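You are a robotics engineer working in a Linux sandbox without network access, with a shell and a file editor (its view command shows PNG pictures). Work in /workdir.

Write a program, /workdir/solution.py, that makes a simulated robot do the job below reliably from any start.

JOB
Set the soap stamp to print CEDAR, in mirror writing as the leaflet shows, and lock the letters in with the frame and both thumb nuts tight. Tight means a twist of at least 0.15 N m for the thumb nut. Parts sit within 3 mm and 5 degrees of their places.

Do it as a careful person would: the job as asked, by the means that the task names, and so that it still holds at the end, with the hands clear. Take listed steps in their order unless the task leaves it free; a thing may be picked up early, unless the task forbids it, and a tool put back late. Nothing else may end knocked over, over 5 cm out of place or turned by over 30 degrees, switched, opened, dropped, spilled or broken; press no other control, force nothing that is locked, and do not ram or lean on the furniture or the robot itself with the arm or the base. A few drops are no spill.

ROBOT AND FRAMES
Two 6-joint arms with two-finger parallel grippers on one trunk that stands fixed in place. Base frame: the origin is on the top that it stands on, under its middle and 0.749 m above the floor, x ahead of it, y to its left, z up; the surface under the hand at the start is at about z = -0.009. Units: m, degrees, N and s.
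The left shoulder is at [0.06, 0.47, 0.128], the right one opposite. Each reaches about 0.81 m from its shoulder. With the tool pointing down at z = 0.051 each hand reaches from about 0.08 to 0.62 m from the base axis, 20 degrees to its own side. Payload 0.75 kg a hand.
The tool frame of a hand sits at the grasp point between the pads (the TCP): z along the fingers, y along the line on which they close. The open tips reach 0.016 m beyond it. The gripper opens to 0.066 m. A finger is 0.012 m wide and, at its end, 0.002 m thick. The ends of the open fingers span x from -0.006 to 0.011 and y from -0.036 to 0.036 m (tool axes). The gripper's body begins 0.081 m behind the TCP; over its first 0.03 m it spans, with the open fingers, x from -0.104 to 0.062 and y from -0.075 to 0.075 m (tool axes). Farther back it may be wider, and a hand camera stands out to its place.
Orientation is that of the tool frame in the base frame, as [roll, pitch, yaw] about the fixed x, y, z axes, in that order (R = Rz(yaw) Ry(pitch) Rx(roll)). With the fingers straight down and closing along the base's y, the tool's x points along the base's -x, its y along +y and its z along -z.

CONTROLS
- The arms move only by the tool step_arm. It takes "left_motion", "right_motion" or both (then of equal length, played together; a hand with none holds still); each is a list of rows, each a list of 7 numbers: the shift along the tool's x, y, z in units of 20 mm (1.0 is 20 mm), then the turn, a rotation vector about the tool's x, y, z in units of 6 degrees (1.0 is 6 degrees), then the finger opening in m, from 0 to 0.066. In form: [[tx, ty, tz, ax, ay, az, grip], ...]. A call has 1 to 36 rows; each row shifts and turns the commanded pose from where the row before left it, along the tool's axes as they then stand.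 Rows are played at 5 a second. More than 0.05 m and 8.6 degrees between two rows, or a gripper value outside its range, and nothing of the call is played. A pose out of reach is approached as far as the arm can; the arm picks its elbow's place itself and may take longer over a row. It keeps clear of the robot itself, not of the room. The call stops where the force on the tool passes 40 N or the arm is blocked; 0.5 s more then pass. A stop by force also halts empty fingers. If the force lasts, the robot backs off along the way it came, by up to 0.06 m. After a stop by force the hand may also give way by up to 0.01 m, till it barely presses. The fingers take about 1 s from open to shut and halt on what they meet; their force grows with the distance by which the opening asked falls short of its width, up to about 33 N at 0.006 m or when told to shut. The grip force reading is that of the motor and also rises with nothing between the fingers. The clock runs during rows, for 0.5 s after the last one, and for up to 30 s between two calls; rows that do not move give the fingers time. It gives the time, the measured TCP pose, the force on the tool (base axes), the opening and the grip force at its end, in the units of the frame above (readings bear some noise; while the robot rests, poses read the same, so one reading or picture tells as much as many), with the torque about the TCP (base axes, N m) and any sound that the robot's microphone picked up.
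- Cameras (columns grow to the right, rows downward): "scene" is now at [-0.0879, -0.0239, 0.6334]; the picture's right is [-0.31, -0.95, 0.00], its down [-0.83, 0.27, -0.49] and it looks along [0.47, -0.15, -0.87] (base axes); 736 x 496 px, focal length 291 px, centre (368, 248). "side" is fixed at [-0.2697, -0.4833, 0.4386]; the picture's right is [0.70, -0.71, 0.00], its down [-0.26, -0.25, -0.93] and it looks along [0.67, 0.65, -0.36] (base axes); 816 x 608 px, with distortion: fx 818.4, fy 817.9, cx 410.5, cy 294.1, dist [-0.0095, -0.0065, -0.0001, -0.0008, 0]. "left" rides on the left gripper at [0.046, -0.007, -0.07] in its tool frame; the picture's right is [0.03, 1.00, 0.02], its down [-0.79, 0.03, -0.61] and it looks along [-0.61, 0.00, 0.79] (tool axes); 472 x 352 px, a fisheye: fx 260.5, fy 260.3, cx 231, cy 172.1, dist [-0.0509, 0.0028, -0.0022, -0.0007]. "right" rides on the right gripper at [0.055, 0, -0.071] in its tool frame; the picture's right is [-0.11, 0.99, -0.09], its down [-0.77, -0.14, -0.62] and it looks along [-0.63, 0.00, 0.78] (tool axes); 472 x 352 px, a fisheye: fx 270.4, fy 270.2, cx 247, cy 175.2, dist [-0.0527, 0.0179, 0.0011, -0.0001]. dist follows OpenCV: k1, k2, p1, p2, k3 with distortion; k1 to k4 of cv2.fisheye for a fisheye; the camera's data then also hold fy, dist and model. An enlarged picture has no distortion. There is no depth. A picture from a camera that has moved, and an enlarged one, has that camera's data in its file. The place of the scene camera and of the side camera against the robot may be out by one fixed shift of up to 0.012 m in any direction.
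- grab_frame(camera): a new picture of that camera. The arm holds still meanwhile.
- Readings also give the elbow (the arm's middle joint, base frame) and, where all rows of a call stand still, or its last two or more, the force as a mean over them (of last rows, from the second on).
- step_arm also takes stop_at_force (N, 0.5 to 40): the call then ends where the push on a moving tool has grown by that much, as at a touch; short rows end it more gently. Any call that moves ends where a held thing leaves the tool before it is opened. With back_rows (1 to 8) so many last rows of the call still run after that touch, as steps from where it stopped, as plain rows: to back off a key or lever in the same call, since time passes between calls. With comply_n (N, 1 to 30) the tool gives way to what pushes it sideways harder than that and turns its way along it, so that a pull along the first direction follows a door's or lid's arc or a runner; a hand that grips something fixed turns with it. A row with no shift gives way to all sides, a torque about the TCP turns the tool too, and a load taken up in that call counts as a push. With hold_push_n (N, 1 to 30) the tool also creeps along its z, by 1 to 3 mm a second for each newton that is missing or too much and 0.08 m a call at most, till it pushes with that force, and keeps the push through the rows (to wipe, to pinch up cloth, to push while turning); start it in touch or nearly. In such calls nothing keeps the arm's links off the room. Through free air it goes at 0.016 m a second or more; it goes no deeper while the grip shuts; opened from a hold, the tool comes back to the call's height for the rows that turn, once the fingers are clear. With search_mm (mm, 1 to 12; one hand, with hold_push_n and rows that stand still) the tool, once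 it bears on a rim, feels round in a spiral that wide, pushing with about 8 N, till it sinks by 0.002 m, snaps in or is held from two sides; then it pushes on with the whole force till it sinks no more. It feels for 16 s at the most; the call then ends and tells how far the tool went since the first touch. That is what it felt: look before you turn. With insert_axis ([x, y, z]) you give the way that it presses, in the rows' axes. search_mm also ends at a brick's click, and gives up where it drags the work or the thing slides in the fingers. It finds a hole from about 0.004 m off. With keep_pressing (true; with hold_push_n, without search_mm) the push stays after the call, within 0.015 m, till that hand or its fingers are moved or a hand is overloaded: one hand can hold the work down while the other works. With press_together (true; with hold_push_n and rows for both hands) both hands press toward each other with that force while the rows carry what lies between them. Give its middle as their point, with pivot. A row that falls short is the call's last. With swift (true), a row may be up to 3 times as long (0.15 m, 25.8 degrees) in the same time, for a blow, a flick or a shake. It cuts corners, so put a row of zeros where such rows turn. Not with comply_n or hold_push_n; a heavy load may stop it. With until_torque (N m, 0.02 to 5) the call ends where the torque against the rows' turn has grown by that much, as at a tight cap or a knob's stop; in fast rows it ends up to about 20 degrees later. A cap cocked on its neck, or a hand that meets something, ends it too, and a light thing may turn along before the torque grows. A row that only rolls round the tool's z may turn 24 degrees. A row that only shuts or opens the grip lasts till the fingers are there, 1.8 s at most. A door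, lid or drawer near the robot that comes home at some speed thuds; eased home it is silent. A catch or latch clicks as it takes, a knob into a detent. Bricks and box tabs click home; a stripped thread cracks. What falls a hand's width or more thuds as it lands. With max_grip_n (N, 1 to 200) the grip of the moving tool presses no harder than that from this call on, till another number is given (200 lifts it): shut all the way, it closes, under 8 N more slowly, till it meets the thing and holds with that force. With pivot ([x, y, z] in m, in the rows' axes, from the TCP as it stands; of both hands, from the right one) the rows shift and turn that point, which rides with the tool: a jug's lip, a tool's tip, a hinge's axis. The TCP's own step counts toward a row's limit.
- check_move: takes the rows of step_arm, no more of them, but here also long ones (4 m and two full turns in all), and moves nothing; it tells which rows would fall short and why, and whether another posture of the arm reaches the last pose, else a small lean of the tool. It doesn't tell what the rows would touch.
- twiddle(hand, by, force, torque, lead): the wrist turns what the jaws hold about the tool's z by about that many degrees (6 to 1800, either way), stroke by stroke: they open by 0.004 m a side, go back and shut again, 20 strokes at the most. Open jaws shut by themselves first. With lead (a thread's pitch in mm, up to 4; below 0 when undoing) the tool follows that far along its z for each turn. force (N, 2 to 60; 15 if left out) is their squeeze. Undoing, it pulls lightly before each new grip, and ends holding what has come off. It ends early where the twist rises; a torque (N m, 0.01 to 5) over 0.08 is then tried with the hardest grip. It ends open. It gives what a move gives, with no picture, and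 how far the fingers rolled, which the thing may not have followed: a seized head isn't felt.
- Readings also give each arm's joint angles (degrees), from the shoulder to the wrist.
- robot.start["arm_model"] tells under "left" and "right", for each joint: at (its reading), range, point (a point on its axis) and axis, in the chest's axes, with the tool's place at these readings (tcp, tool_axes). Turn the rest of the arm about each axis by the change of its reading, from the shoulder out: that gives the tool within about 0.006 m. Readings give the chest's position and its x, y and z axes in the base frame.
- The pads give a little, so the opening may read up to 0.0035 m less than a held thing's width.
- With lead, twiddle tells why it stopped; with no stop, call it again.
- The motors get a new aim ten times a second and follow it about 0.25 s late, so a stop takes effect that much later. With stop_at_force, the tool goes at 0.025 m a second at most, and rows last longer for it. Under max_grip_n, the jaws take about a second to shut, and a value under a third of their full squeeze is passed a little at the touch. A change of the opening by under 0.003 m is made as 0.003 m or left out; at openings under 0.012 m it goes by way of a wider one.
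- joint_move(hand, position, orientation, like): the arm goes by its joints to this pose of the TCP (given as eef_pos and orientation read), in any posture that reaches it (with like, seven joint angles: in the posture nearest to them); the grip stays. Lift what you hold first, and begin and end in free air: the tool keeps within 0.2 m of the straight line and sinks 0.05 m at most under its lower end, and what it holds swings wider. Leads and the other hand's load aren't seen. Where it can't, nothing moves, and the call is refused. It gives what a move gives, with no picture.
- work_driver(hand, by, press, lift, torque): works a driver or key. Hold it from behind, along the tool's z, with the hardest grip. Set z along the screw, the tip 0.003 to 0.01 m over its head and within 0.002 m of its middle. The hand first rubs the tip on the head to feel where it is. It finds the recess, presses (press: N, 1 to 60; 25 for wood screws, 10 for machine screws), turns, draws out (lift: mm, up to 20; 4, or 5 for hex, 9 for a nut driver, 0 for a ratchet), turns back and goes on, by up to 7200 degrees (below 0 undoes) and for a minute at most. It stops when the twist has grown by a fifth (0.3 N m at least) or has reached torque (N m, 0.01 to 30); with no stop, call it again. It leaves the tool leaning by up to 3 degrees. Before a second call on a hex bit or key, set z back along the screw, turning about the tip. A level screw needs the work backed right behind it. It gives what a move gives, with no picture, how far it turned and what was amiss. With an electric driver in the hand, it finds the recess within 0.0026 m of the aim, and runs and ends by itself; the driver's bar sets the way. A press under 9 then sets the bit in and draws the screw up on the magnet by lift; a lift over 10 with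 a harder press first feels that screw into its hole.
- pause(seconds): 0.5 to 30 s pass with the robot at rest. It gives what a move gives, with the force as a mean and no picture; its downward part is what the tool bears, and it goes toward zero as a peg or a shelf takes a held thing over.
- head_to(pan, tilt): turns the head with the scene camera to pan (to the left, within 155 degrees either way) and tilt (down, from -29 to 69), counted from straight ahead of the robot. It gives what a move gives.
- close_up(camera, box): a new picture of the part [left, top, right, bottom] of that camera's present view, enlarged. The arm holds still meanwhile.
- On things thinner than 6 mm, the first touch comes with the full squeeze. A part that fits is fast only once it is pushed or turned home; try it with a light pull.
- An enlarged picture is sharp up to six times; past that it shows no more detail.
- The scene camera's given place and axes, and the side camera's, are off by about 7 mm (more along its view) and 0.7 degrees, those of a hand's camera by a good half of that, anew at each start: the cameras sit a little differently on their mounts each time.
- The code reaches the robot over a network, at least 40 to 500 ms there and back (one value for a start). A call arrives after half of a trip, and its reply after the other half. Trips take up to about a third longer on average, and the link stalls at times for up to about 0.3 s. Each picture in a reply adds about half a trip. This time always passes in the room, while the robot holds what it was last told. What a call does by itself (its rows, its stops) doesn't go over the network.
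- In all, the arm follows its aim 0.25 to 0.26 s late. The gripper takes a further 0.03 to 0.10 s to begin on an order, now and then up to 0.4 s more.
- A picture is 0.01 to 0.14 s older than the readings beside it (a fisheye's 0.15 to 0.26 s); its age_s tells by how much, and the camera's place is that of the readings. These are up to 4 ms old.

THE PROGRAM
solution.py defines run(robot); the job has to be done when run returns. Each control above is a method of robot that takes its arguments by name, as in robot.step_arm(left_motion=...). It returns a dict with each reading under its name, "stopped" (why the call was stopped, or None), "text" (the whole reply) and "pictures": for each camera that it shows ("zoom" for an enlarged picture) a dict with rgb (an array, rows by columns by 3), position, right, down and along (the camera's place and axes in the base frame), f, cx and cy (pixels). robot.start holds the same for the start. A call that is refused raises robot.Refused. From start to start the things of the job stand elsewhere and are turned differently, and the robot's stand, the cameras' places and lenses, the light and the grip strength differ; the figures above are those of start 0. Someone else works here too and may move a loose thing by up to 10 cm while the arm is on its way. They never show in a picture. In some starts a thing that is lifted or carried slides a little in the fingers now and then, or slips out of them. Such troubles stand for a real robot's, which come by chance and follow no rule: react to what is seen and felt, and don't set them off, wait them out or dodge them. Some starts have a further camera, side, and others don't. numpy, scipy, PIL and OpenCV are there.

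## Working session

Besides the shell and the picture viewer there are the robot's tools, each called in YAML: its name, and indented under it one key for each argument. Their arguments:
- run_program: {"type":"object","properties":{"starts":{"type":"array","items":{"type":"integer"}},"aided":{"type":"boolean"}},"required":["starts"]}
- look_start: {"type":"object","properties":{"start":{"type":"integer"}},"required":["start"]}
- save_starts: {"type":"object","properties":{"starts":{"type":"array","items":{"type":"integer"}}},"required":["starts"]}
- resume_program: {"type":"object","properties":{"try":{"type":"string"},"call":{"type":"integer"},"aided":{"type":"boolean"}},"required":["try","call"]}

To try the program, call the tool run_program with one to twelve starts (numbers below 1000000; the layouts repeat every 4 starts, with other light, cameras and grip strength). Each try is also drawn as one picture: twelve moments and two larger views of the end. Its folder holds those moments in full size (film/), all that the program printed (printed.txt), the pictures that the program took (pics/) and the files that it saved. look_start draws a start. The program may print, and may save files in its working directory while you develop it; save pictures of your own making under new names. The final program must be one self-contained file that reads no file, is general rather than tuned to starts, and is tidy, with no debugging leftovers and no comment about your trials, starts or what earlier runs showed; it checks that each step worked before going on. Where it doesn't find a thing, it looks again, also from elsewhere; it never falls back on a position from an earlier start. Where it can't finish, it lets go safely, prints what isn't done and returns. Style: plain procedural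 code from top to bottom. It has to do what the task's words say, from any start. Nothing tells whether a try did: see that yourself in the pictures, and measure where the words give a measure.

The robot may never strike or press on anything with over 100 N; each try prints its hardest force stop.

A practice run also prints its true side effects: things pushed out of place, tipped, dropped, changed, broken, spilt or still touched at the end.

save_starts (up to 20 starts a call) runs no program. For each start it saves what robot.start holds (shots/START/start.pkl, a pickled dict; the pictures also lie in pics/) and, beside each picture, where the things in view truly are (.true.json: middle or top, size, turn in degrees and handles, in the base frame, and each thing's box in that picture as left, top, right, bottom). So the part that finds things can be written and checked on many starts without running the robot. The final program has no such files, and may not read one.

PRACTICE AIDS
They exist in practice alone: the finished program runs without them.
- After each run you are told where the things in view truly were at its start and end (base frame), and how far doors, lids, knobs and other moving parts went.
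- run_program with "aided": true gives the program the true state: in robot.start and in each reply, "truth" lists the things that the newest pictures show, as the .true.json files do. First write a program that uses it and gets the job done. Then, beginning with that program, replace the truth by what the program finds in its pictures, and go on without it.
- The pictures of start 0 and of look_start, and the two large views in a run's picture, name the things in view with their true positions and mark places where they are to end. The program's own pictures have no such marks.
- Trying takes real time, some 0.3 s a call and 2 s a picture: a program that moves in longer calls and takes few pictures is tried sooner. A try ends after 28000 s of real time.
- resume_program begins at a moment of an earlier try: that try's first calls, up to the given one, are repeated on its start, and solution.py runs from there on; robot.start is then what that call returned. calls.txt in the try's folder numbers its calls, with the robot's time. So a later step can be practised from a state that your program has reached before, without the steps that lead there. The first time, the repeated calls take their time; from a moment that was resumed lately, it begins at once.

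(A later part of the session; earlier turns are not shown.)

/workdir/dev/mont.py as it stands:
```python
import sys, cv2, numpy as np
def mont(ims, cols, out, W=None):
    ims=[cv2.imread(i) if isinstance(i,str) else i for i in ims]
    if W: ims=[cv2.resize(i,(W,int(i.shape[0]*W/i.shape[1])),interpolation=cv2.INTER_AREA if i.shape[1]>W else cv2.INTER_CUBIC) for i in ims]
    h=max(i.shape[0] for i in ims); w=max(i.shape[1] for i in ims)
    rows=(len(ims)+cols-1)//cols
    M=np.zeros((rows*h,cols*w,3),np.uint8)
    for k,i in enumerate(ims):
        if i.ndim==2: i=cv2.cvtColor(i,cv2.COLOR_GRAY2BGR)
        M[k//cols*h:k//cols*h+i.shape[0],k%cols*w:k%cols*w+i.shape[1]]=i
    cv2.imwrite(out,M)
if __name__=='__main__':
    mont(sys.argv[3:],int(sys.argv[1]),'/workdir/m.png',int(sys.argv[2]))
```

run_program:
  starts: [8,9,10,11,12,13,14,15]

```text
start 8: the program ran to its end; ended at 1612 s after 826 calls; force stops 0; side effects: none; picture: runs/021_start8/film.png
truly, at the start (base frame, m): stamp type holder middle [0.281, 0.026, 0.019], turned -107.0 degrees; letter r block middle [0.31, 0.158, 0.017], turned -57.0 degrees; letter a block middle [0.265, -0.122, 0.017], turned 119.0 degrees; letter d block middle [0.256, -0.176, 0.017], turned 78.0 degrees; letter e block middle [0.37, 0.213, 0.017], turned 83.0 degrees; letter c block middle [0.327, -0.139, 0.017], turned 162.0 degrees; keeper frame middle [0.377, 0.002, 0.01], turned 91.0 degrees; thumb nut middle [0.417, 0.154, 0.006], turned 110.0 degrees; thumb nut middle [0.359, -0.161, 0.006], turned -36.0 degrees; letter m block middle [0.31, -0.188, 0.017], turned -99.0 degrees; letter t block middle [0.361, 0.155, 0.017], turned -99.0 degrees; soap stamp kit board middle [0.332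, 0.015, -0.001], turned -99.0 degrees; letter l block middle [0.304, 0.223, 0.017], turned -98.0 degrees; leaflet middle [0.606, 0.051, 0.124], turned -98.0 degrees
truly, at the end (base frame, m): stamp type holder middle [0.281, 0.026, 0.019], turned -107.0 degrees; letter r block middle [0.293, 0.145, 0.009], turned 137.0 degrees; letter a block middle [0.287, 0.044, 0.03], turned -107.0 degrees; letter d block middle [0.281, 0.025, 0.03], turned -107.0 degrees; letter e block middle [0.275, 0.007, 0.03], turned -107.0 degrees; letter c block middle [0.27, -0.011, 0.03], turned -107.0 degrees; keeper frame middle [0.377, 0.002, 0.01], turned 91.0 degrees; thumb nut middle [0.417, 0.154, 0.006], turned 110.0 degrees; thumb nut middle [0.359, -0.161, 0.006], turned -36.0 degrees; letter l block middle [0.304, 0.223, 0.017], turned -98.0 degrees; letter m block middle [0.31, -0.188, 0.017], turned -99.0 degrees; letter t block middle [0.361, 0.155, 0.017], turned -99.0 degrees
Trying again: the left arm was stopped: stopped in row 8 (left hand): the held thing left the tool; the commanded pose is now the measured one
Trying again: R is no longer in the fingers
Trying again: R is not found
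Trying again: R is not found
Trying again: R is not found
Trying again: R is not found
Trying again: R is not found
Trying again: R is not found
Trying again: R is not found
Trying again: R is not found
Trying again: R is not found
Trying again: R is not found
Trying again: R is not found
Trying again: R is not found
Trying again: R is not found
Trying again: R is not found
Trying again: R is not found
Trying again: R is not found
Trying again: R is not found
Not done: R, frame, nut 1, nut 2
calls 826 real 1879 cpu 533

start 9: the program ran to its end; ended at 768 s after 471 calls; force stops 0; side effects: none; picture: runs/021_start9/film.png
truly, at the start (base frame, m): stamp type holder middle [0.253, 0.128, 0.021], turned -98.0 degrees; letter r block middle [0.272, -0.016, 0.019], turned 74.0 degrees; letter a block middle [0.244, 0.229, 0.019], turned 59.0 degrees; letter d block middle [0.306, 0.287, 0.019], turned 2.0 degrees; letter e block middle [0.267, -0.052, 0.019], turned -21.0 degrees; letter c block middle [0.348, 0.012, 0.019], turned -168.0 degrees; keeper frame middle [0.357, 0.129, 0.014], turned 89.0 degrees; thumb nut middle [0.353, 0.283, 0.009], turned -70.0 degrees; thumb nut middle [0.408, 0.011, 0.009], turned -127.0 degrees; letter m block middle [0.344, -0.05, 0.019], turned -83.0 degrees; soap stamp kit board middle [0.314, 0.124, 0.003], turned -83.0 degrees; letter t block middle [0.308, 0.249, 0.019], turned -83.0 degrees; letter l block middle [0.23, 0.292, 0.019], turned -83.0 degrees; leaflet middle [0.597, 0.15, 0.128], turned -89.0 degrees
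truly, at the end (base frame, m): stamp type holder middle [0.253, 0.128, 0.021], turned -98.0 degrees; letter r block middle [0.272, -0.016, 0.019], turned 74.0 degrees; letter a block middle [0.244, 0.229, 0.019], turned 59.0 degrees; letter d block middle [0.306, 0.287, 0.019], turned 2.0 degrees; letter e block middle [0.267, -0.052, 0.019], turned -21.0 degrees; letter c block middle [0.308, 0.09, 0.012], turned 40.0 degrees; keeper frame middle [0.357, 0.129, 0.014], turned 89.0 degrees; thumb nut middle [0.353, 0.283, 0.009], turned -70.0 degrees; thumb nut middle [0.408, 0.011, 0.009], turned -127.0 degrees; letter l block middle [0.23, 0.292, 0.019], turned -83.0 degrees; letter t block middle [0.308, 0.249, 0.019], turned -83.0 degrees; soap stamp kit board middle [0.314, 0.124, 0.003], turned -83.0 degrees; letter m block middle [0.344, -0.05, 0.019], turned -83.0 degrees
Trying again: the left arm was stopped: stopped in row 10 (left hand): the held thing left the tool; the commanded pose is now the measured one
Trying again: C is no longer in the fingers
Trying again: C is not where it was
Trying again: C is not found
Trying again: no hand can bring C to its place
Trying again: no hand can bring C to its place
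Trying again: no hand can bring C to its place
Trying again: no hand can bring C to its place
Trying again: no hand can bring C to its place
Trying again: no hand can bring C to its place
Trying again: C is not found
Trying again: C is not found
Trying again: C is not found
Trying again: no hand can bring C to its place
Trying again: no hand can bring C to its place
Trying again: no hand can bring C to its place
Trying again: no hand can bring C to its place
Trying again: no hand can bring C to its place
Trying again: no hand can bring C to its place
Trying again: no hand can bring C to its place
Trying again: no hand can bring C to its place
Trying again: no hand can bring C to its place
Trying again: no hand can bring C to its place
Trying again: no hand can bring C to its place
Not done: C, E, D, A, R, frame, nut 1, nut 2
calls 471 real 1155 cpu 477

start 10: the program ran to its end; ended at 1079 s after 567 calls; force stops 0; side effects: none; picture: runs/021_start10/film.png
truly, at the start (base frame, m): stamp type holder middle [0.228, 0.082, 0.021], turned -78.0 degrees; letter r block middle [0.25, -0.029, 0.02], turned -24.0 degrees; letter a block middle [0.213, 0.232, 0.02], turned -156.0 degrees; letter d block middle [0.24, -0.075, 0.02], turned 151.0 degrees; letter e block middle [0.287, 0.282, 0.02], turned -45.0 degrees; letter c block middle [0.316, -0.037, 0.02], turned -34.0 degrees; keeper frame middle [0.335, 0.1, 0.013], turned -92.0 degrees; thumb nut middle [0.347, 0.241, 0.009], turned 154.0 degrees; thumb nut middle [0.385, -0.041, 0.009], turned -154.0 degrees; letter l block middle [0.201, 0.276, 0.02], turned -84.0 degrees; letter t block middle [0.277, 0.228, 0.02], turned -84.0 degrees; leaflet middle [0.541, 0.176, 0.127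], turned -85.0 degrees; soap stamp kit board middle [0.283, 0.093, 0.002], turned -84.0 degrees; letter m block middle [0.311, -0.095, 0.02], turned -84.0 degrees
truly, at the end (base frame, m): stamp type holder middle [0.229, 0.083, 0.021], turned -78.0 degrees; letter r block middle [0.221, 0.119, 0.033], turned -79.0 degrees; letter a block middle [0.225, 0.1, 0.033], turned -79.0 degrees; letter d block middle [0.229, 0.082, 0.033], turned -79.0 degrees; letter e block middle [0.233, 0.063, 0.033], turned -78.0 degrees; letter c block middle [0.236, 0.045, 0.033], turned -78.0 degrees; keeper frame middle [0.228, 0.082, 0.029], turned -78.0 degrees; thumb nut middle [0.215, 0.146, 0.038], turned 36.0 degrees; thumb nut middle [0.242, 0.019, 0.038], turned -54.0 degrees; letter l block middle [0.201, 0.276, 0.02], turned -84.0 degrees; letter t block middle [0.277, 0.228, 0.02], turned -84.0 degrees; letter m block middle [0.311, -0.095, 0.02], turned -84.0 degrees; soap stamp kit board middle [0.283, 0.093, 0.002], turned -84.0 degrees; leaflet middle [0.541, 0.176, 0.127], turned -85.0 degrees
Trying again: E is not where it was
The stamp is set to CEDAR, with the frame on and both nuts tight.
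calls 567 real 1283 cpu 55

start 11: the program ran to its end; ended at 1319 s after 591 calls; force stops 0; side effects: none; picture: runs/021_start11/film.png
truly, at the start (base frame, m): stamp type holder middle [0.302, -0.005, 0.018], turned -99.0 degrees; letter r block middle [0.324, 0.126, 0.017], turned -129.0 degrees; letter a block middle [0.277, -0.18, 0.017], turned -142.0 degrees; letter d block middle [0.36, -0.132, 0.017], turned -109.0 degrees; letter e block middle [0.287, -0.117, 0.017], turned 3.0 degrees; letter c block middle [0.392, 0.173, 0.017], turned -168.0 degrees; keeper frame middle [0.4, -0.003, 0.01], turned 80.0 degrees; thumb nut middle [0.432, 0.14, 0.005], turned 129.0 degrees; thumb nut middle [0.4, -0.16, 0.005], turned 11.0 degrees; soap stamp kit board middle [0.354, 0.001, -0.002], turned -96.0 degrees; letter t block middle [0.375, 0.132, 0.017], turned -96.0 degrees; letter l block middle [0.316, 0.193, 0.017], turned -96.0 degrees; letter m block middle [0.342, -0.186, 0.017], turned -96.0 degrees; leaflet middle [0.614, -0.002, 0.123], turned -93.0 degrees
truly, at the end (base frame, m): stamp type holder middle [0.3, -0.004, 0.018], turned -98.0 degrees; letter r block middle [0.305, 0.032, 0.029], turned -97.0 degrees; letter a block middle [0.302, 0.014, 0.029], turned -97.0 degrees; letter d block middle [0.3, -0.005, 0.029], turned -97.0 degrees; letter e block middle [0.297, -0.024, 0.029], turned -97.0 degrees; letter c block middle [0.295, -0.042, 0.029], turned -97.0 degrees; keeper frame middle [0.299, -0.004, 0.025], turned -97.0 degrees; thumb nut middle [0.308, 0.06, 0.035], turned -159.0 degrees; thumb nut middle [0.291, -0.068, 0.035], turned -11.0 degrees; letter l block middle [0.316, 0.193,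 0.017], turned -96.0 degrees; letter m block middle [0.342, -0.187, 0.017], turned -96.0 degrees; letter t block middle [0.375, 0.132, 0.017], turned -96.0 degrees
Trying again: the left arm was stopped: stopped in row 3 (left hand): the held thing left the tool; the commanded pose is now the measured one
Trying again: the left arm was stopped: stopped in row 1 (left hand): the held thing left the tool; the commanded pose is now the measured one
Trying again: nut 1 is no longer in the fingers
Trying again: the right arm was stopped: stopped in row 3 (right hand): the held thing left the tool; the commanded pose is now the measured one
Trying again: nut 2 is no longer in the fingers
The stamp is set to CEDAR, with the frame on and both nuts tight.
calls 591 real 1578 cpu 56

start 12: the program ran to its end; ended at 1574 s after 913 calls; force stops 1, the hardest at 40 N; side effects: none; picture: runs/021_start12/film.png
truly, at the start (base frame, m): stamp type holder middle [0.281, 0.026, 0.019], turned -107.0 degrees; letter r block middle [0.31, 0.158, 0.017], turned -57.0 degrees; letter a block middle [0.265, -0.122, 0.017], turned 119.0 degrees; letter d block middle [0.256, -0.176, 0.017], turned 78.0 degrees; letter e block middle [0.37, 0.213, 0.017], turned 83.0 degrees; letter c block middle [0.327, -0.139, 0.017], turned 162.0 degrees; keeper frame middle [0.377, 0.002, 0.01], turned 91.0 degrees; thumb nut middle [0.417, 0.154, 0.006], turned 110.0 degrees; thumb nut middle [0.359, -0.161, 0.006], turned -36.0 degrees; letter m block middle [0.31, -0.188, 0.017], turned -99.0 degrees; soap stamp kit board middle [0.332, 0.015, -0.001], turned -99.0 degrees; letter t block middle [0.361, 0.155, 0.017], turned -99.0 degrees; letter l block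 middle [0.304, 0.223, 0.017], turned -98.0 degrees; leaflet middle [0.606, 0.051, 0.124], turned -98.0 degrees
truly, at the end (base frame, m): stamp type holder middle [0.281, 0.03, 0.019], turned -101.0 degrees; letter r block middle [0.288, 0.066, 0.03], turned -101.0 degrees; letter a block middle [0.284, 0.048, 0.03], turned -101.0 degrees; letter d block middle [0.28, 0.029, 0.03], turned -101.0 degrees; letter e block middle [0.277, 0.011, 0.03], turned -101.0 degrees; letter c block middle [0.273, -0.008, 0.03], turned -102.0 degrees; keeper frame middle [0.281, 0.03, 0.026], turned 78.0 degrees; thumb nut middle [0.294, 0.093, 0.035], turned 116.0 degrees; thumb nut middle [0.268, -0.033, 0.035], turned 128.0 degrees; letter l block middle [0.304, 0.223, 0.017], turned -98.0 degrees; letter m block middle [0.31, -0.187, 0.017], turned -99.0 degrees; letter t block middle [0.361, 0.155, 0.017], turned -99.0 degrees
Trying again: E does not go down in the pocket
Trying again: the left arm was stopped: stopped in row 3 (left hand): the force on the tool passed its limit at 40 N (the readings are from after the stop); the commanded pose is now the measured one
Trying again: the left arm was stopped: stopped in row 4 (left hand): the held thing left the tool; the commanded pose is now the measured one
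Trying again: nut 1 is no longer in the fingers
Trying again: holder is not where it was
Trying again: holder is not where it was
Trying again: holder is not where it was
Trying again: holder is not where it was
Trying again: holder is not where it was
Trying again: holder is not where it was
Trying again: nut 1 is not seen on its stud
Trying again: holder is not where it was
Trying again: holder is not where it was
Trying again: holder is not where it was
Trying again: nut 2 does not take the thread
Trying again: the right arm was stopped: stopped in row 5 (right hand): the held thing left the tool; the commanded pose is now the measured one
Not done: the last check
calls 913 real 1942 cpu 101

start 13: the program ran to its end; ended at 1337 s after 672 calls; force stops 1, the hardest at 40 N; side effects: none; picture: runs/021_start13/film.png
truly, at the start (base frame, m): stamp type holder middle [0.253, 0.128, 0.021], turned -98.0 degrees; letter r block middle [0.272, -0.016, 0.019], turned 74.0 degrees; letter a block middle [0.244, 0.229, 0.019], turned 59.0 degrees; letter d block middle [0.306, 0.287, 0.019], turned 2.0 degrees; letter e block middle [0.267, -0.052, 0.019], turned -21.0 degrees; letter c block middle [0.348, 0.012, 0.019], turned -168.0 degrees; keeper frame middle [0.357, 0.129, 0.014], turned 89.0 degrees; thumb nut middle [0.353, 0.283, 0.009], turned -70.0 degrees; thumb nut middle [0.408, 0.011, 0.009], turned -127.0 degrees; letter m block middle [0.344, -0.05, 0.019], turned -83.0 degrees; soap stamp kit board middle [0.314, 0.124, 0.003], turned -83.0 degrees; letter t block middle [0.308, 0.249, 0.019], turned -83.0 degrees; letter l block middle [0.23, 0.292, 0.019], turned -83.0 degrees; leaflet middle [0.597, 0.15, 0.128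], turned -89.0 degrees
truly, at the end (base frame, m): stamp type holder middle [0.317, -0.007, 0.021], turned -70.0 degrees; letter r block middle [0.306, 0.023, 0.031], turned -70.0 degrees; letter a block middle [0.312, 0.008, 0.031], turned -70.0 degrees; letter d block middle [0.318, -0.007, 0.031], turned -70.0 degrees; letter e block middle [0.323, -0.023, 0.031], turned -70.0 degrees; letter c block middle [0.329, -0.039, 0.031], turned -70.0 degrees; keeper frame middle [0.318, -0.008, 0.027], turned 110.0 degrees; thumb nut middle [0.298, 0.046, 0.035], turned 98.0 degrees; thumb nut middle [0.337, -0.06, 0.038], turned 66.0 degrees; letter l block middle [0.23, 0.291, 0.019], turned -83.0 degrees; letter t block middle [0.308, 0.249, 0.019], turned -83.0 degrees; soap stamp kit board middle [0.314, 0.124, 0.003], turned -83.0 degrees; letter m block middle [0.36, -0.077, 0.019], turned -70.0 degrees; leaflet middle [0.599, 0.151, 0.128], turned -89.0 degrees
Trying again: the left arm was stopped: stopped in row 3 (left hand): the held thing left the tool; the commanded pose is now the measured one
Trying again: nut 2 is no longer in the fingers
Trying again: holder is not where it was
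Trying again: the left arm was stopped: stopped in row 5 (left hand): the held thing left the tool; the commanded pose is now the measured one
Trying again: nut 2 is no longer in the fingers
Trying again: holder is not where it was
Trying again: holder is not where it was
Trying again: holder is not where it was
Trying again: holder is not where it was
Trying again: holder is not where it was
Trying again: nut 2 does not come tight
Trying again: holder is not where it was
Trying again: C is not seen in the fingers
Trying again: frame is not found
Trying again: C is no longer in the fingers
Trying again: frame is not found
Trying again: frame is not found
Not done: C, nut 2
calls 672 real 1678 cpu 133

start 14: the program ran to its end; ended at 1080 s after 552 calls; force stops 1, the hardest at 40 N; side effects: none; picture: runs/021_start14/film.png
truly, at the start (base frame, m): stamp type holder middle [0.228, 0.082, 0.021], turned -78.0 degrees; letter r block middle [0.25, -0.029, 0.02], turned -24.0 degrees; letter a block middle [0.213, 0.232, 0.02], turned -156.0 degrees; letter d block middle [0.24, -0.075, 0.02], turned 151.0 degrees; letter e block middle [0.287, 0.282, 0.02], turned -45.0 degrees; letter c block middle [0.316, -0.037, 0.02], turned -34.0 degrees; keeper frame middle [0.335, 0.1, 0.013], turned -92.0 degrees; thumb nut middle [0.347, 0.241, 0.009], turned 154.0 degrees; thumb nut middle [0.385, -0.041, 0.009], turned -154.0 degrees; letter m block middle [0.311, -0.095, 0.02], turned -84.0 degrees; soap stamp kit board middle [0.283, 0.093, 0.002], turned -84.0 degrees; letter t block middle [0.277, 0.228, 0.02], turned -84.0 degrees; leaflet middle [0.541, 0.176, 0.127], turned -85.0 degrees; letter l block middle [0.201, 0.276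, 0.02], turned -84.0 degrees
truly, at the end (base frame, m): stamp type holder middle [0.228, 0.082, 0.021], turned -79.0 degrees; letter r block middle [0.22, 0.119, 0.033], turned -79.0 degrees; letter a block middle [0.224, 0.1, 0.033], turned -78.0 degrees; letter d block middle [0.228, 0.082, 0.033], turned -78.0 degrees; letter e block middle [0.232, 0.064, 0.033], turned -78.0 degrees; letter c block middle [0.235, 0.045, 0.033], turned -78.0 degrees; keeper frame middle [0.228, 0.081, 0.029], turned -79.0 degrees; thumb nut middle [0.215, 0.145, 0.038], turned 48.0 degrees; thumb nut middle [0.241, 0.018, 0.038], turned 21.0 degrees; letter l block middle [0.201, 0.276, 0.02], turned -84.0 degrees; letter t block middle [0.277, 0.228, 0.02], turned -84.0 degrees; letter m block middle [0.311, -0.095, 0.02], turned -84.0 degrees; soap stamp kit board middle [0.283, 0.093, 0.002], turned -84.0 degrees; leaflet middle [0.541, 0.176, 0.127], turned -85.0 degrees
Trying again: the right arm was stopped: stopped in row 5 (right hand): the force on the tool passed its limit at 40 N (the readings are from after the stop); the commanded pose is now the measured one
The stamp is set to CEDAR, with the frame on and both nuts tight.
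calls 552 real 1254 cpu 49

start 15: the program ran to its end; ended at 1150 s after 531 calls; force stops 0; side effects: none; picture: runs/021_start15/film.png
truly, at the start (base frame, m): stamp type holder middle [0.302, -0.005, 0.018], turned -99.0 degrees; letter r block middle [0.324, 0.126, 0.017], turned -129.0 degrees; letter a block middle [0.277, -0.18, 0.017], turned -142.0 degrees; letter d block middle [0.36, -0.132, 0.017], turned -109.0 degrees; letter e block middle [0.287, -0.117, 0.017], turned 3.0 degrees; letter c block middle [0.392, 0.173, 0.017], turned -168.0 degrees; keeper frame middle [0.4, -0.003, 0.01], turned 80.0 degrees; thumb nut middle [0.432, 0.14, 0.005], turned 129.0 degrees; thumb nut middle [0.4, -0.16, 0.005], turned 11.0 degrees; letter t block middle [0.375, 0.132, 0.017], turned -96.0 degrees; letter l block middle [0.315, 0.193, 0.017], turned -96.0 degrees; soap stamp kit board middle [0.354, 0.001, -0.002], turned -96.0 degrees; letter m block middle [0.342, -0.186, 0.017], turned -96.0 degrees; leaflet middle [0.614, -0.002, 0.123], turned -93.0 degrees
truly, at the end (base frame, m): stamp type holder middle [0.302, -0.004, 0.018], turned -99.0 degrees; letter r block middle [0.308, 0.033, 0.029], turned -99.0 degrees; letter a block middle [0.305, 0.015, 0.029], turned -99.0 degrees; letter d block middle [0.302, -0.004, 0.029], turned -99.0 degrees; letter e block middle [0.299, -0.023, 0.029], turned -99.0 degrees; letter c block middle [0.296, -0.041, 0.029], turned -99.0 degrees; keeper frame middle [0.303, -0.004, 0.025], turned -99.0 degrees; thumb nut middle [0.312, 0.06, 0.035], turned -151.0 degrees; thumb nut middle [0.292, -0.068, 0.035], turned -38.0 degrees; letter l block middle [0.316, 0.193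, 0.017], turned -96.0 degrees; letter m block middle [0.342, -0.186, 0.017], turned -96.0 degrees; letter t block middle [0.375, 0.133, 0.017], turned -96.0 degrees
The stamp is set to CEDAR, with the frame on and both nuts tight.
calls 531 real 1318 cpu 48
```

```bash
cd /workdir; grep -n -B14 -A14 "held thing left" runs/021_start8/log.txt | cut -c1-230 | head -60; echo ======; grep -n -B14 -A24 "held thing left" runs/021_start9/log.txt | cut -c1-230 | head -70
```

```text
197-[230] move [-3.82 -0.33  3.62 -0.24  0.58  0.01] droop [-0.08  1.02  0.89  0.04 -0.23  0.01]
198-[234]    refit holder 0.99 [0. 0. 0. 0.]
199-[234] CHECKPOINT 234 395
200-[234] PLAN R left lean 0 from [293.9  155.93   0.  ] 124 to [277.78  61.73  12.93] 74
201-[235] move [ 1.1   0.3   2.86  0.25 -0.37  0.17] droop [ 0.05  0.95  0.39 -0.13  0.04  0.19]
202-[236] sight R 0.99 [293.31 158.04   2.22   0.08   0.05 -56.27]
203-[237] move [ 0.25  0.18  0.26 -0.33 -0.42 -0.21] droop [-0.08  0.81  0.57  0.1  -0.21 -0.15]
204-[238] sight R 1.0 [294.49 157.78   1.4    0.12  -0.01 -56.21]
205-[239] move [ 1.17  0.87  0.96  0.02 -0.15 -0.06] droop [-0.14  0.82  0.44  0.1  -0.17 -0.25]
206-[240] settle 1 calls 0.65 [-0.26 -0.66 -0.14 -0.29  0.51  0.24]
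207-[241] fingers 0 gap 22.6 25.2
208-[242] move [-2.18  0.23 -1.26  0.19  0.5  -0.09] droop [-0.07  0.88  0.52  0.01  0.02 -0.01]
209-[243] move [-1.   -0.87 -0.76 -0.16  0.58 -0.21] droop [-0.01  1.04  0.37  0.07  0.32 -0.12]
210-[244] move [-1.77  0.62 -1.19  0.36  0.18  0.04] droop [ 0.08  0.98  0.6  -0.14  0.25  0.03]
211:[245] step_arm stopped in row 8 (left hand): the held thing left the tool; the commanded pose is now the measured one ['stopped in row 8 (left hand): the held thing left the tool; the commanded pose is now the measured one']
212:[245] turn_joints setback the left arm was stopped: stopped in row 8 (left hand): the held thing left the tool; the commanded pose is now the measured one
213:[245] move setback the left arm was stopped: stopped in row 8 (left hand): the held thing left the tool; the commanded pose is now the measured one
214:[245] do_step setback the left arm was stopped: stopped in row 8 (left hand): the held thing left the tool; the commanded pose is now the measured one
215-[246] turn_joints setback R is no longer in the fingers
216-[246] move setback R is no longer in the fingers
217-[246] clear_hands setback R is no longer in the fingers
218-[247] move [ 2.29 -0.47 12.03  0.73 -1.22 -0.41] droop [ 0.07  0.75  0.15  0.12  0.26 -0.15]
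219-[251]    refit holder 0.99 [ 0.  0.  0. -0.]
220-[255] FIND R False [294.49 157.78   1.4    0.12  -0.01 -56.21]
221-[264] FIND R False [294.49 157.78   1.4    0.12  -0.01 -56.21]
222-[265] move [-0.84  0.89 -1.08 -0.46 -0.41  0.04] droop [ 0.02  0.99  0.55 -0.07 -0.27  0.  ]
223-[267] move [-0.35  0.81 -5.21  0.1  -0.64 -0.3 ] droop [-0.16  0.74  0.29  0.19 -0.01 -0.09]
224-[269] move [ 0.3   1.72  4.03 -0.83  0.29  0.23] droop [-0.15  0.96  0.37  0.02  0.14 -0.18]
225-[271] move [-1.52  3.18  0.96 -0.39  0.11 -0.02] droop [-0.    1.14  0.17  0.01 -0.06 -0.02]
226-[273] FIND R False [294.49 157.78   1.4    0.12  -0.01 -56.21]
227-[273] FIND R False [294.49 157.78   1.4    0.12  -0.01 -56.21]
228-[273] FIND R False [294.49 157.78   1.4    0.12  -0.01 -56.21]
======
9-[28] ready 1.020632195103445 ['holder', 'frame', 'nut 1', 'nut 2', 'C', 'E', 'D', 'A', 'R', 'T', 'L', 'M'] 65.78778338432312
10-[30]    refit holder 0.98 [0. 0. 0. 0.]
11-[30] CHECKPOINT 30 69
12-[30] PLAN C left lean 0 from [351.28  10.82   0.  ] 13 to [253.19  92.83  11.43] 81
13-[31] move [-0.93  1.19 -2.83  0.23  0.27 -0.06] droop [ 0.01  1.15  0.7  -0.1  -0.35 -0.01]
14-[32] sight C 0.98 [ 352.56   10.05    3.25    0.16   -0.26 -167.9 ]
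15-[33] move [ 0.29  2.06  3.46  0.43 -0.11 -0.06] droop [ 0.01  1.13  0.39  0.04 -0.21 -0.07]
16-[34] sight C 0.99 [ 352.72    9.84    2.95    0.37   -0.55 -167.82]
17-[35] move [-1.32  0.68  0.73 -0.1   0.17  0.06] droop [-0.03  1.28  0.04 -0.07  0.02 -0.03]
18-[36] settle 1 calls 0.48 [ 0.49  0.15 -0.07 -0.02 -0.2   0.14]
19-[37] fingers 0 gap 19.5 26.0
20-[38] move [ 1.52 -4.32 -5.4  -1.2  -0.43  0.  ] droop [-0.06  1.49  0.24  0.06  0.29 -0.09]
21-[39] move [-0.46 -1.9  -3.25 -0.78  0.12 -0.09] droop [-0.04  1.73  0.14 -0.14  0.53 -0.15]
22-[40] move [ 0.22 -0.18 -0.82  0.06 -0.08  0.13] droop [-0.05  1.68  0.32 -0.09  0.38 -0.1 ]
23:[41] step_arm stopped in row 10 (left hand): the held thing left the tool; the commanded pose is now the measured one ['stopped in row 10 (left hand): the held thing left the tool; the commanded pose is now the measured one']
24:[41] turn_joints setback the left arm was stopped: stopped in row 10 (left hand): the held thing left the tool; the commanded pose is now the measured one
25:[41] move setback the left arm was stopped: stopped in row 10 (left hand): the held thing left the tool; the commanded pose is now the measured one
26:[41] do_step setback the left arm was stopped: stopped in row 10 (left hand): the held thing left the tool; the commanded pose is now the measured one
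27-[42] turn_joints setback C is no longer in the fingers
28-[42] move setback C is no longer in the fingers
29-[42] clear_hands setback C is no longer in the fingers
30-[43] move [-0.71 -0.39  9.64  0.74 -0.55  0.17] droop [-0.02  0.75  0.28 -0.05  0.25  0.1 ]
31-[46]    refit holder 0.97 [ 0.  0.  0. -0.]
32-[50] FIND C False [ 352.72    9.84    2.95    0.37   -0.55 -167.82]
33-[59] FIND C True [583.99 150.68   0.     0.     0.   -89.32]
34-[59] CHECKPOINT 59 128
35-[59] PLAN C left lean 24 from [583.99 150.68   0.  ] 91 to [253.19  92.81  11.43] 81
36-[60] move [ 0.8   2.01  1.84  0.53 -0.09  0.51] droop [ 0.04  0.99  0.52 -0.12 -0.31  0.22]
37-[61] sight setback C is not where it was
38-[61] do_step setback C is not where it was
39-[62] move [ 0.85  0.9   1.27  0.15 -0.01 -0.1 ] droop [ 0.08  1.04  0.32 -0.17 -0.23  0.25]
40-[66]    refit holder 0.98 [0. 0. 0. 0.]
41-[70] FIND C False [583.99 150.68   0.     0.     0.   -89.32]
42-[79] FIND C False [583.99 150.68   0.     0.     0.   -89.32]
43-[80] move [ 1.74 -0.13 -0.79 -0.31 -0.09 -0.05] droop [-0.05  0.85  0.71 -0.09 -0.11  0.  ]
44-[82] move [-2.58  2.26 -5.43 -0.7  -1.1  -0.09] droop [-0.13  0.54  0.41  0.08 -0.2  -0.1 ]
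45-[84] move [ 2.3   2.97  3.67 -1.15  0.66  0.3 ] droop [-0.07  0.72  0.58 -0.1   0.15 -0.15]
46-[86] move [-0.1   2.62  2.28 -0.29 -0.14 -0.26] droop [-0.06  0.96  0.5   0.03 -0.13 -0.03]
47-[88] FIND C False [583.99 150.68   0.     0.     0.   -89.32]
48-[88] FIND C False [583.99 150.68   0.     0.     0.   -89.32]
49-[88] FIND C False [583.99 150.68   0.     0.     0.   -89.32]
50-[88] FIND C False [583.99 150.68   0.     0.     0.   -89.32]
```

View /workdir/runs/021_start8/film.png

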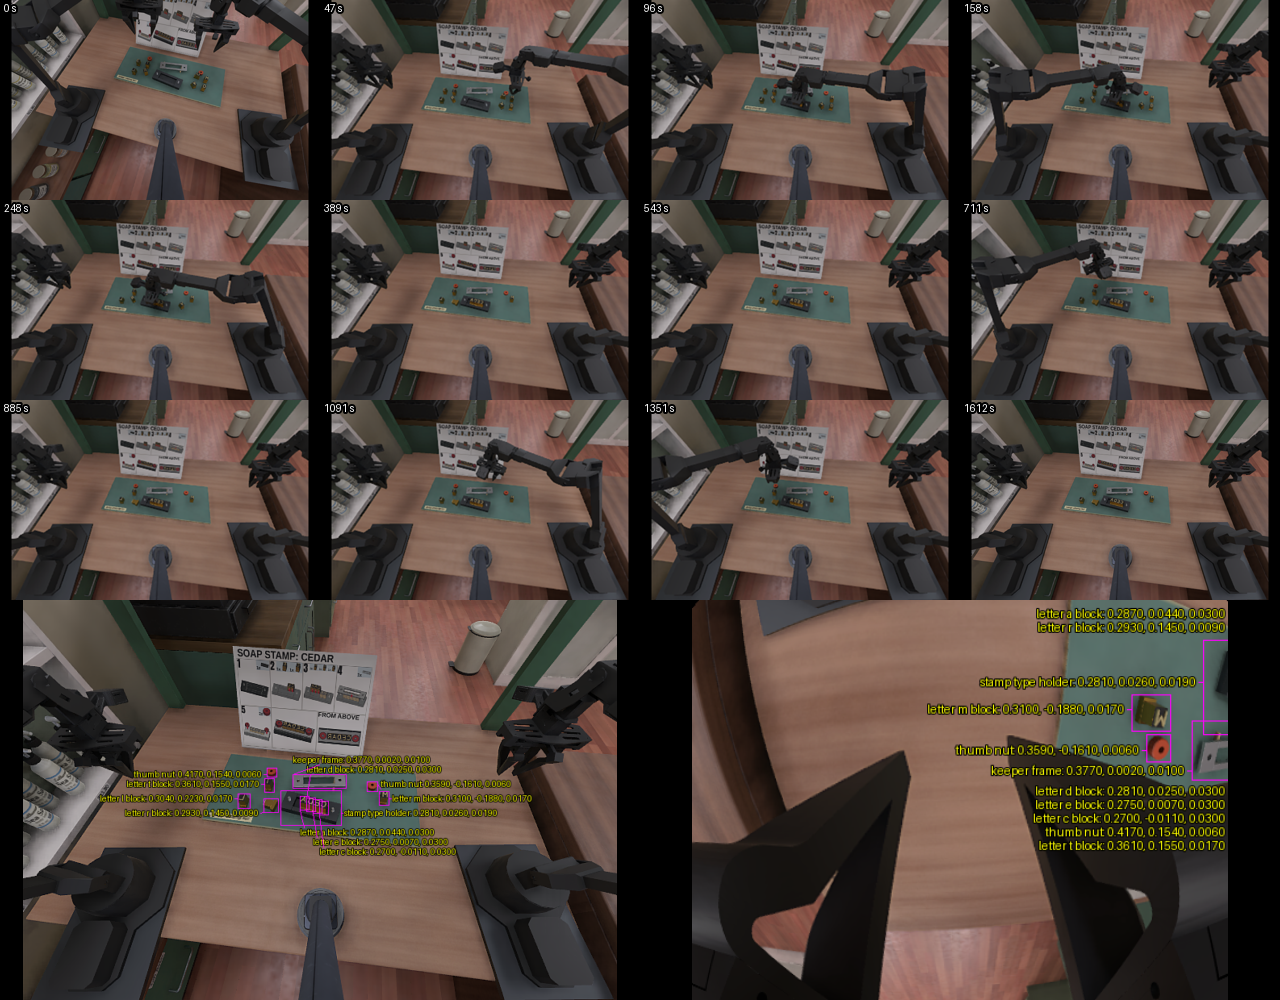

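```bash
cd /workdir && n=$(grep -n "PLAN frame" runs/021_start11/log.txt | head -1 | cut -d: -f1); tail -n +$n runs/021_start11/log.txt | grep -v -E "refit|turn_joints setback|move setback" | sed 's/droop.*//; s/the commanded pose is now the measured one//g' | cut -c1-200 | head -150
```

```text
[233] PLAN frame right lean 0 from [399.27   3.17   7.97] 79 to [302.07   2.66  24.03] -100
[234] move [-2.78  0.82 -1.95 -0.06  0.35 -0.29] 
[235] look holder 0.98 trim [ 0.26 -0.05 -1.13  0.09  0.04 -0.01]
[236] move [-1.4   0.01 -2.1  -0.22  0.38  0.19] 
[237] sight frame 0.89 [399.61   3.87   8.3    0.34  -0.24  79.17]
[238] move [ 0.98  0.72  1.3  -0.07 -0.07  0.18] 
[239] sight frame 0.98 [399.44   3.17   8.01   0.41  -0.3   79.19]
[240] move [-1.7   1.11 -4.36  0.26  0.01  0.18] 
[241] settle 1 calls 0.88 [-1.08  0.85 -1.23  0.39  0.08  0.14]
[242] fingers 0 gap 45.9 21.9
[243] move [-2.91  0.19 -5.71  0.28  0.97 -0.21] 
[244] move [-1.27  0.44 -2.84  0.38  0.55 -0.1 ] 
[245] move [-1.63  1.   -2.42 -0.    0.41 -0.22] 
[246] move [-1.93  1.69  3.01  0.33  0.84  0.02] 
[247]    grip True [ 0.84  0.    1.12 -0.55 -0.52 -0.22]
[247] look holder 0.92 trim [ 0.27 -0.07 -0.65  0.05  0.22 -0.01] held 0.89 [-1.05  1.91 61.88 -0.44  0.33 -0.2 ]
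[248] move [-1.58  0.81  3.65  0.13  0.5  -0.18] 
[249]    grip True [ 0.64 -0.02  1.08 -0.77 -0.64 -0.21]
[249] look holder 0.91 trim [ 0.57 -0.07 -0.75  0.    0.35  0.  ] held 0.9 [-1.81  1.09 56.24 -0.21  0.31 -0.16]
[250] settle 1 calls 0.81 [-0.52  0.33  2.28 -0.28  0.12 -0.05]
[252] sink 2 0.18 [ 2.16 -0.39 42.33 -0.5  -0.49 -0.04] [-5.3, -10.6, -1.2]
[253]    grip True [ 1.04  0.04  1.11  0.48 -0.17 -0.15]
[253] LOWER True [ 1.42 -0.25 -3.29  0.75 -0.01  0.01] [-38.82 -10.08  40.75   9.92]
[255] settle 2 calls 0.57 [-0.1  -0.06  2.77  0.66  0.27 -0.03]
[258] sink 3 -0.56 [-0.17 -0.71 32.29  0.42 -0.12 -0.03] [-0.8, -3.7, 1.1]
[259]    grip True [ 1.16 -0.02  1.2   0.4  -0.09 -0.13]
[259] LOWER True [-0.06 -0.76 -3.96  0.34 -0.04 -0.01] [-38.82 -10.08  40.75   9.92]
[260] settle 1 calls 0.97 [-0.63 -0.53  1.46  0.3  -0.13  0.07]
[261] fingers 55.9 gap 55.9 0.1
[262] move [ 1.98 -0.53 -2.51 -0.2  -0.59 -0.02] 
[263] move [ 0.65 -0.18 -0.31 -0.04 -0.1   0.1 ] 
[264] look holder 0.98 trim [ 0.55 -0.18 -0.82  0.02  0.15  0.02]
[264] DONE frame True 31
[265] move [-4.71  1.58  3.49  0.51  1.44  0.1 ] 
[269] CHECKPOINT 269 497
[269] PLAN nut 1 left lean 0 from [433.25 146.61   0.  ] 40 to [313.17  66.24  38.11] 107
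[270] move [ 0.04 -1.48 -1.48 -0.46 -0.25 -0.17] 
[271] sight nut 1 0.87 [433.46 146.8    1.37   0.02   0.06  40.  ]
[272] move [-0.93 -1.38  2.14 -0.39  0.19 -0.09] 
[273] sight nut 1 0.93 [433.82 147.07   1.41  -0.1    0.17  40.  ]
[274] move [ 1.73 -1.32  1.15 -0.09 -0.22  0.03] 
[276] settle 2 calls 0.59 [ 0.36  0.27 -0.03 -0.12  0.07  0.16]
[277] fingers 0 gap 26.6 15.8
[278] move [-0.46  4.39 -4.54  0.99  0.03 -0.17] 
[279] move [-1.04  2.04 -1.8   0.48  0.24  0.23] 
[280] move [ 1.28  0.37 -0.04  0.19 -0.17 -0.04] 
[281] move [-2.01  0.41  0.67 -0.21  0.64 -0.12] 
[282]    grip True [-0.05 -0.07  0.13  0.   -0.26  1.66]
[282] look holder 0.88 trim [ 0.64 -0.04  0.57  0.29  0.47 -0.28] held 0.96 [-62.65   1.09  59.79  -0.17  -0.    28.26]
[283] move [-2.59 -0.35  1.51 -0.05  0.53  0.12] 
[284]    grip True [-0.02 -0.15  0.28 -0.31 -0.07  4.52]
[284] look holder 0.83 trim [ 0.26 -0.3   0.41  0.73  0.36  0.  ] held 0.91 [-62.2    1.34  45.62   0.66  -0.2   30.26]
[287] settle 3 calls 0.55 [-0.55  0.1   4.04 -0.39  0.25  0.52]
[290] sink 3 2.77 [-63.57  -0.18  40.38   0.2   -0.07  27.4 ] [-4.3, 7.9, 9.1]
[291]    grip True [ 1.21 -0.04  0.1   0.43  1.05  4.98]
[291] look holder 0.74 trim [ 1.47 -1.01  0.67  1.16  0.84 -0.14] held 0.81 [-64.24   0.42  40.45  -0.76  -0.85  27.73]
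[292]    roll 54.0 0.1 0.38 25.9
[293]    grip True [ 1.21 -0.1   1.03 -0.11 -0.56  4.7 ]
[293] look holder 0.7 trim [ 1.23 -1.74  0.25  1.6   0.62 -0.39] held 0.89 [-63.83   0.56  39.56  -0.73   1.16 -26.48]
[295] move [-1.99 -0.82  2.7   0.02  0.73  0.27] 
[296]    grip True [ 1.36  0.12  0.68  0.76 -2.55  5.57]
[296] look holder 0.73 trim [ 1.47 -1.48  0.64  1.22  0.91 -0.15] held 0.93 [-63.5    1.37  46.89  -1.43   0.71  28.37]
[303] settle 7 calls 0.91 [-0.15 -0.07  2.92 -0.09  0.61  0.73]
[306] sink 3 3.31 [-64.09   0.22  40.92   0.26  -0.65  27.73] [-5.4, 8.4, 8.6]
[307]    grip True [ 2.08  0.34 -0.24  2.12 -4.91  2.8 ]
[307] look holder 0.74 trim [ 1.92 -1.38  0.76  0.81  1.14 -0.39] held 0.96 [-64.53   0.28  40.01  -1.72   1.06  24.7 ]
[308]    roll 54.0 0.06 0.56 26.3
[309]    grip True [ 1.74  0.44  0.23  3.9  -1.5   1.66]
[309] look holder 0.74 trim [ 2.05 -1.87  0.59  1.4   0.74 -1.18] held 0.92 [-64.     1.07  39.74  -1.01   0.89 -30.84]
[311] move [-2.28  0.19  2.97  0.08  0.32 -0.14] 
[312]    grip True [ 1.81  0.64 -1.9   4.17 -3.14  0.44]
[312] look holder 0.72 trim [ 4.03 -2.2   0.65  0.99  0.9  -1.32] held 0.84 [-62.39   2.71  45.06  -0.8    0.87  25.56]
[317] settle 5 calls 0.65 [-1.07  0.09  3.67  0.06  0.42 -0.2 ]
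[320] sink 3 2.82 [-63.66   0.74  40.43  -0.13  -0.22  27.01] [-4.4, 7.3, 9.8]
[321]    grip True [ 2.55  0.76 -1.87  5.44 -3.77  0.38]
[321] look holder 0.73 trim [ 4.04 -1.78  0.69  0.84  1.08 -1.4 ] held 0.88 [-64.49   0.22  40.37  -1.73  -0.04  26.84]
[322]    roll 54.0 0.11 0.85 26.3
[323]    grip True [ 1.94  0.66 -1.07  5.34  1.56 -1.38]
[323] look holder 0.74 trim [ 4.18 -2.63  0.44  1.31  0.82 -2.03] held 0.87 [-63.93   0.85  39.71  -1.     0.52 -28.81]
[325] move [ 0.07 -0.18 -2.42 -0.18 -0.28  0.19] 
[326]    grip True [ 1.68  0.7  -1.85  5.59  1.06  0.75]
[326] look holder 0.75 trim [ 4.42 -2.26  0.9   0.85  1.15 -1.58] held 0.85 [-64.78   0.3   41.38  -0.57   0.24  29.79]
[334] settle 8 calls 0.87 [-0.32 -0.29  3.68 -0.08  0.34  0.59]
[337] sink 3 3.45 [-63.68   0.55  41.06   0.22  -0.22  27.27] [-7.1, 15.3, 9.2]
[338]    grip True [ 2.33  0.89 -2.19  6.62 -0.15  1.37]
[338] look holder 0.77 trim [ 4.65 -2.01  0.63  0.84  1.11 -1.72] held 0.85 [-64.47   0.37  40.44  -1.02   0.67  27.83]
[339]    roll 54.0 0.09 0.45 26.3
[340]    grip True [ 2.36  0.33 -0.72  3.15  5.61  2.96]
[340] look holder 0.71 trim [ 4.44 -2.33  0.2   1.24  0.83 -2.21] held 0.83 [-63.81   0.84  39.58  -0.7    0.09 -24.87]
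[342] move [-0.74 -0.12 -3.73  0.04  0.16 -0.09] 
[343]    grip True [ 2.51  0.45 -1.05  3.58  4.21  0.95]
[343] look holder 0.8 trim [ 4.82 -2.19  0.39  1.05  1.14 -1.82] held 0.86 [-64.29   0.5   40.33  -1.14   0.98  25.35]
[347] settle 4 calls 1.0 [-0.68 -0.33  2.41  0.25  0.34 -0.24]
[350] sink 3 2.91 [-64.07   0.65  40.52  -0.19  -0.4   26.78] [-1.4, 2.9, 1.7]
[351]    grip True [ 2.77  0.5  -1.4   3.85  2.92 -0.75]
[351] look holder 0.78 trim [ 4.86 -2.21  0.59  1.    1.14 -1.93] held 0.86 [-64.28   0.55  40.36  -0.8    0.79  25.02]
[353] move [-0.51 -0.35 -3.01 -0.15 -0.39 -0.28] 
[354]    grip True [ 2.88  0.59 -1.94  4.55  2.06 -2.  ]
[354] look holder 0.82 trim [ 5.   -2.11  0.32  0.85  1.21 -1.89] held 0.87 [-64.36   0.51  40.27  -0.97   0.99  25.55]
[355] step_arm stopped in row 3 (left hand): the held thing left the tool;  ['stopped in row 3 (left hand): the held thing left the tool; ']
[355] settle setback the left arm was stopped: stopped in row 3 (left hand): the held thing left the tool; 
[355] do_step setback the left arm was stopped: stopped in row 3 (left hand): the held thing left the tool; 
[356] step_arm stopped in row 1 (left hand): the held thing left the tool;  ['stopped in row 1 (left hand): the held thing left the tool; ']
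[356] clear_hands setback the left arm was stopped: stopped in row 1 (left hand): the held thing left the tool; 
[357] clear_hands setback nut 1 is no longer in the fingers
[358] move [-0.94  0.55  8.41 -0.04  0.9  -0.07] 
[362] CHECKPOINT 362 790
[362] PLAN nut 1 left lean 0 from [309.38  67.47  40.27] 68 to [308.89  67.67  40.27] 109
[363] move [-0.96 -0.44 -1.65 -0.32  0.4  -0.01] 
[364] look holder 0.96 trim [-0.13  0.27 -0.54 -0.17  0.07  0.  ]
[365] move [ 0.96  1.1   0.15  0.16 -0.34 -0.14] 
[366] look holder 0.98 trim [ 0.19  0.61 -0.26 -0.23  0.22  0.04]
[367] move [-1.86 -0.7   2.27  0.    0.29  0.05] 
[368] look holder 0.98 trim [-0.13  0.87 -1.15 -0.13  0.19 -0.02]
[368] NUT gap 9.44 0.89 [-64.94   0.1   39.42] hand [-1.05 -0.54  5.23 -0.06  0.2  -0.01]
[369] settle 1 calls 0.46 [ 0.18  0.43 -0.52  0.24 -0.39  0.15]
[371] look holder 0.99 trim [ 0.01  0.5  -0.34 -0.19  0.13  0.03]
[371] NUT gap 9.01 0.89 [-65.02  -0.07  38.99] hand [-0.62  0.09 -0.49  0.26 -0.49 -0.16]
[371] settle 0 calls 0.79 [-0.62  0.09 -0.49  0.26 -0.49 -0.16]
[373] look holder 0.99 trim [-0.1   0.55 -0.36 -0.25  0.15  0.13]
[373] NUT gap 8.17 0.91 [-64.88  -0.07  38.15] hand [-0.03  0.24  0.08  0.33 -0.56 -0.16]
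[373] settle 0 calls 0.47 [-0.03  0.24  0.08  0.33 -0.56 -0.16]
[375] look holder 0.96 trim [-0.1   0.37 -0.04 -0.2   0.14 -0.03]
[375] NUT gap 7.4 0.91 [-64.83  -0.03  37.38] hand [ 0.55  0.88  0.72  0.38 -0.76 -0.05]
[376] settle 1 calls 0.69 [-0.74  0.34  1.03  0.23 -0.42 -0.08]
[378] look holder 0.98 trim [-0.07  0.59 -0.13 -0.23  0.13  0.04]
[378] NUT gap 6.71 0.93 [-64.85  -0.07  36.69] hand [ 0.19 -1.48 -0.7  -0.04 -0.38 -0.51]
[379] settle 1 calls 0.96 [-0.36  0.87 -0.33  0.52 -0.23 -0.51]
[381] look holder 0.99 trim [ 0.11  0.63 -0.15 -0.22  0.13  0.19]
[381] NUT gap 6.11 0.9 [-64.82  -0.03  36.09] hand [ 0.26  0.25  0.53  0.42 -0.31 -0.49]
[381] settle 0 calls 0.4 [ 0.26  0.25  0.53  0.42 -0.31 -0.49]
[383] look holder 1.0 trim [-0.05  0.54 -0.19 -0.24  0.15  0.25]
[383] NUT gap 5.78 0.92 [-64.97   0.07  35.76] hand [ 0.14  0.48  0.8   0.35 -0.28 -0.49]
[383] settle 0 calls 0.57 [ 0.14  0.48  0.8   0.35 -0.28 -0.49]
[385] look holder 0.98 trim [-0.31  0.51 -0.21 -0.23  0.2   0.12]
[385] NUT gap 4.89 0.95 [-64.85  -0.08  34.87] hand [-0.35  0.09  1.64  0.47 -0.1  -0.68]
[386] settle 1 calls 0.83 [-0.67 -0.63  1.25  0.33  0.05 -0.61]
[388] look holder 0.99 trim [ 0.01  0.46 -0.1  -0.26  0.15  0.09]
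[388] NUT gap 4.38 0.93 [-64.94  -0.1   34.36] hand [ 0.49 -1.34 -0.41  0.2  -0.41 -0.81]
[392] settle 4 calls 0.85 [-0.32  0.78 -0.38  0.35 -0.28  0.07]
[394] look holder 1.0 trim [-0.32  0.8  -0.21 -0.16  0.21  0.33]
[394] NUT gap 3.86 0.87 [-64.93   0.02  33.84] hand [-0.24  0.41 -0.23  0.17 -0.25 -0.36]
[394] settle 0 calls 0.44 [-0.24  0.41 -0.23  0.17 -0.25 -0.36]
[396] look holder 0.99 trim [-0.28  0.35 -0.23 -0.28  0.21  0.09]
[396] NUT gap 3.25 0.92 [-64.9   -0.09  33.23] hand [-1.22  1.28  0.96  0.28 -0.09 -0.26]
[398] settle 2 calls 0.64 [ 0.6  -0.47 -0.14 -0.21 -0.45 -0.56]
[400] look holder 0.98 trim [-0.09  0.6  -0.2  -0.24  0.22  0.07]
[400] NUT gap 2.53 0.93 [-64.9   -0.07  32.51] hand [-0.39  0.13  2.21 -0.23 -0.37 -1.3 ]
[402] settle 2 calls 0.55 [ 0.34  0.27 -0.82 -0.17 -0.33  0.04]
[404] look holder 0.98 trim [-0.32  0.45 -0.19 -0.24  0.3   0.26]
```

```bash
cd /workdir && python dev/mont.py 2 800 runs/021_start11/v0282.jpg runs/021_start11/v0284.jpg runs/021_start11/v0291.jpg runs/021_start11/v0293.jpg
```

```text
(no output)
```

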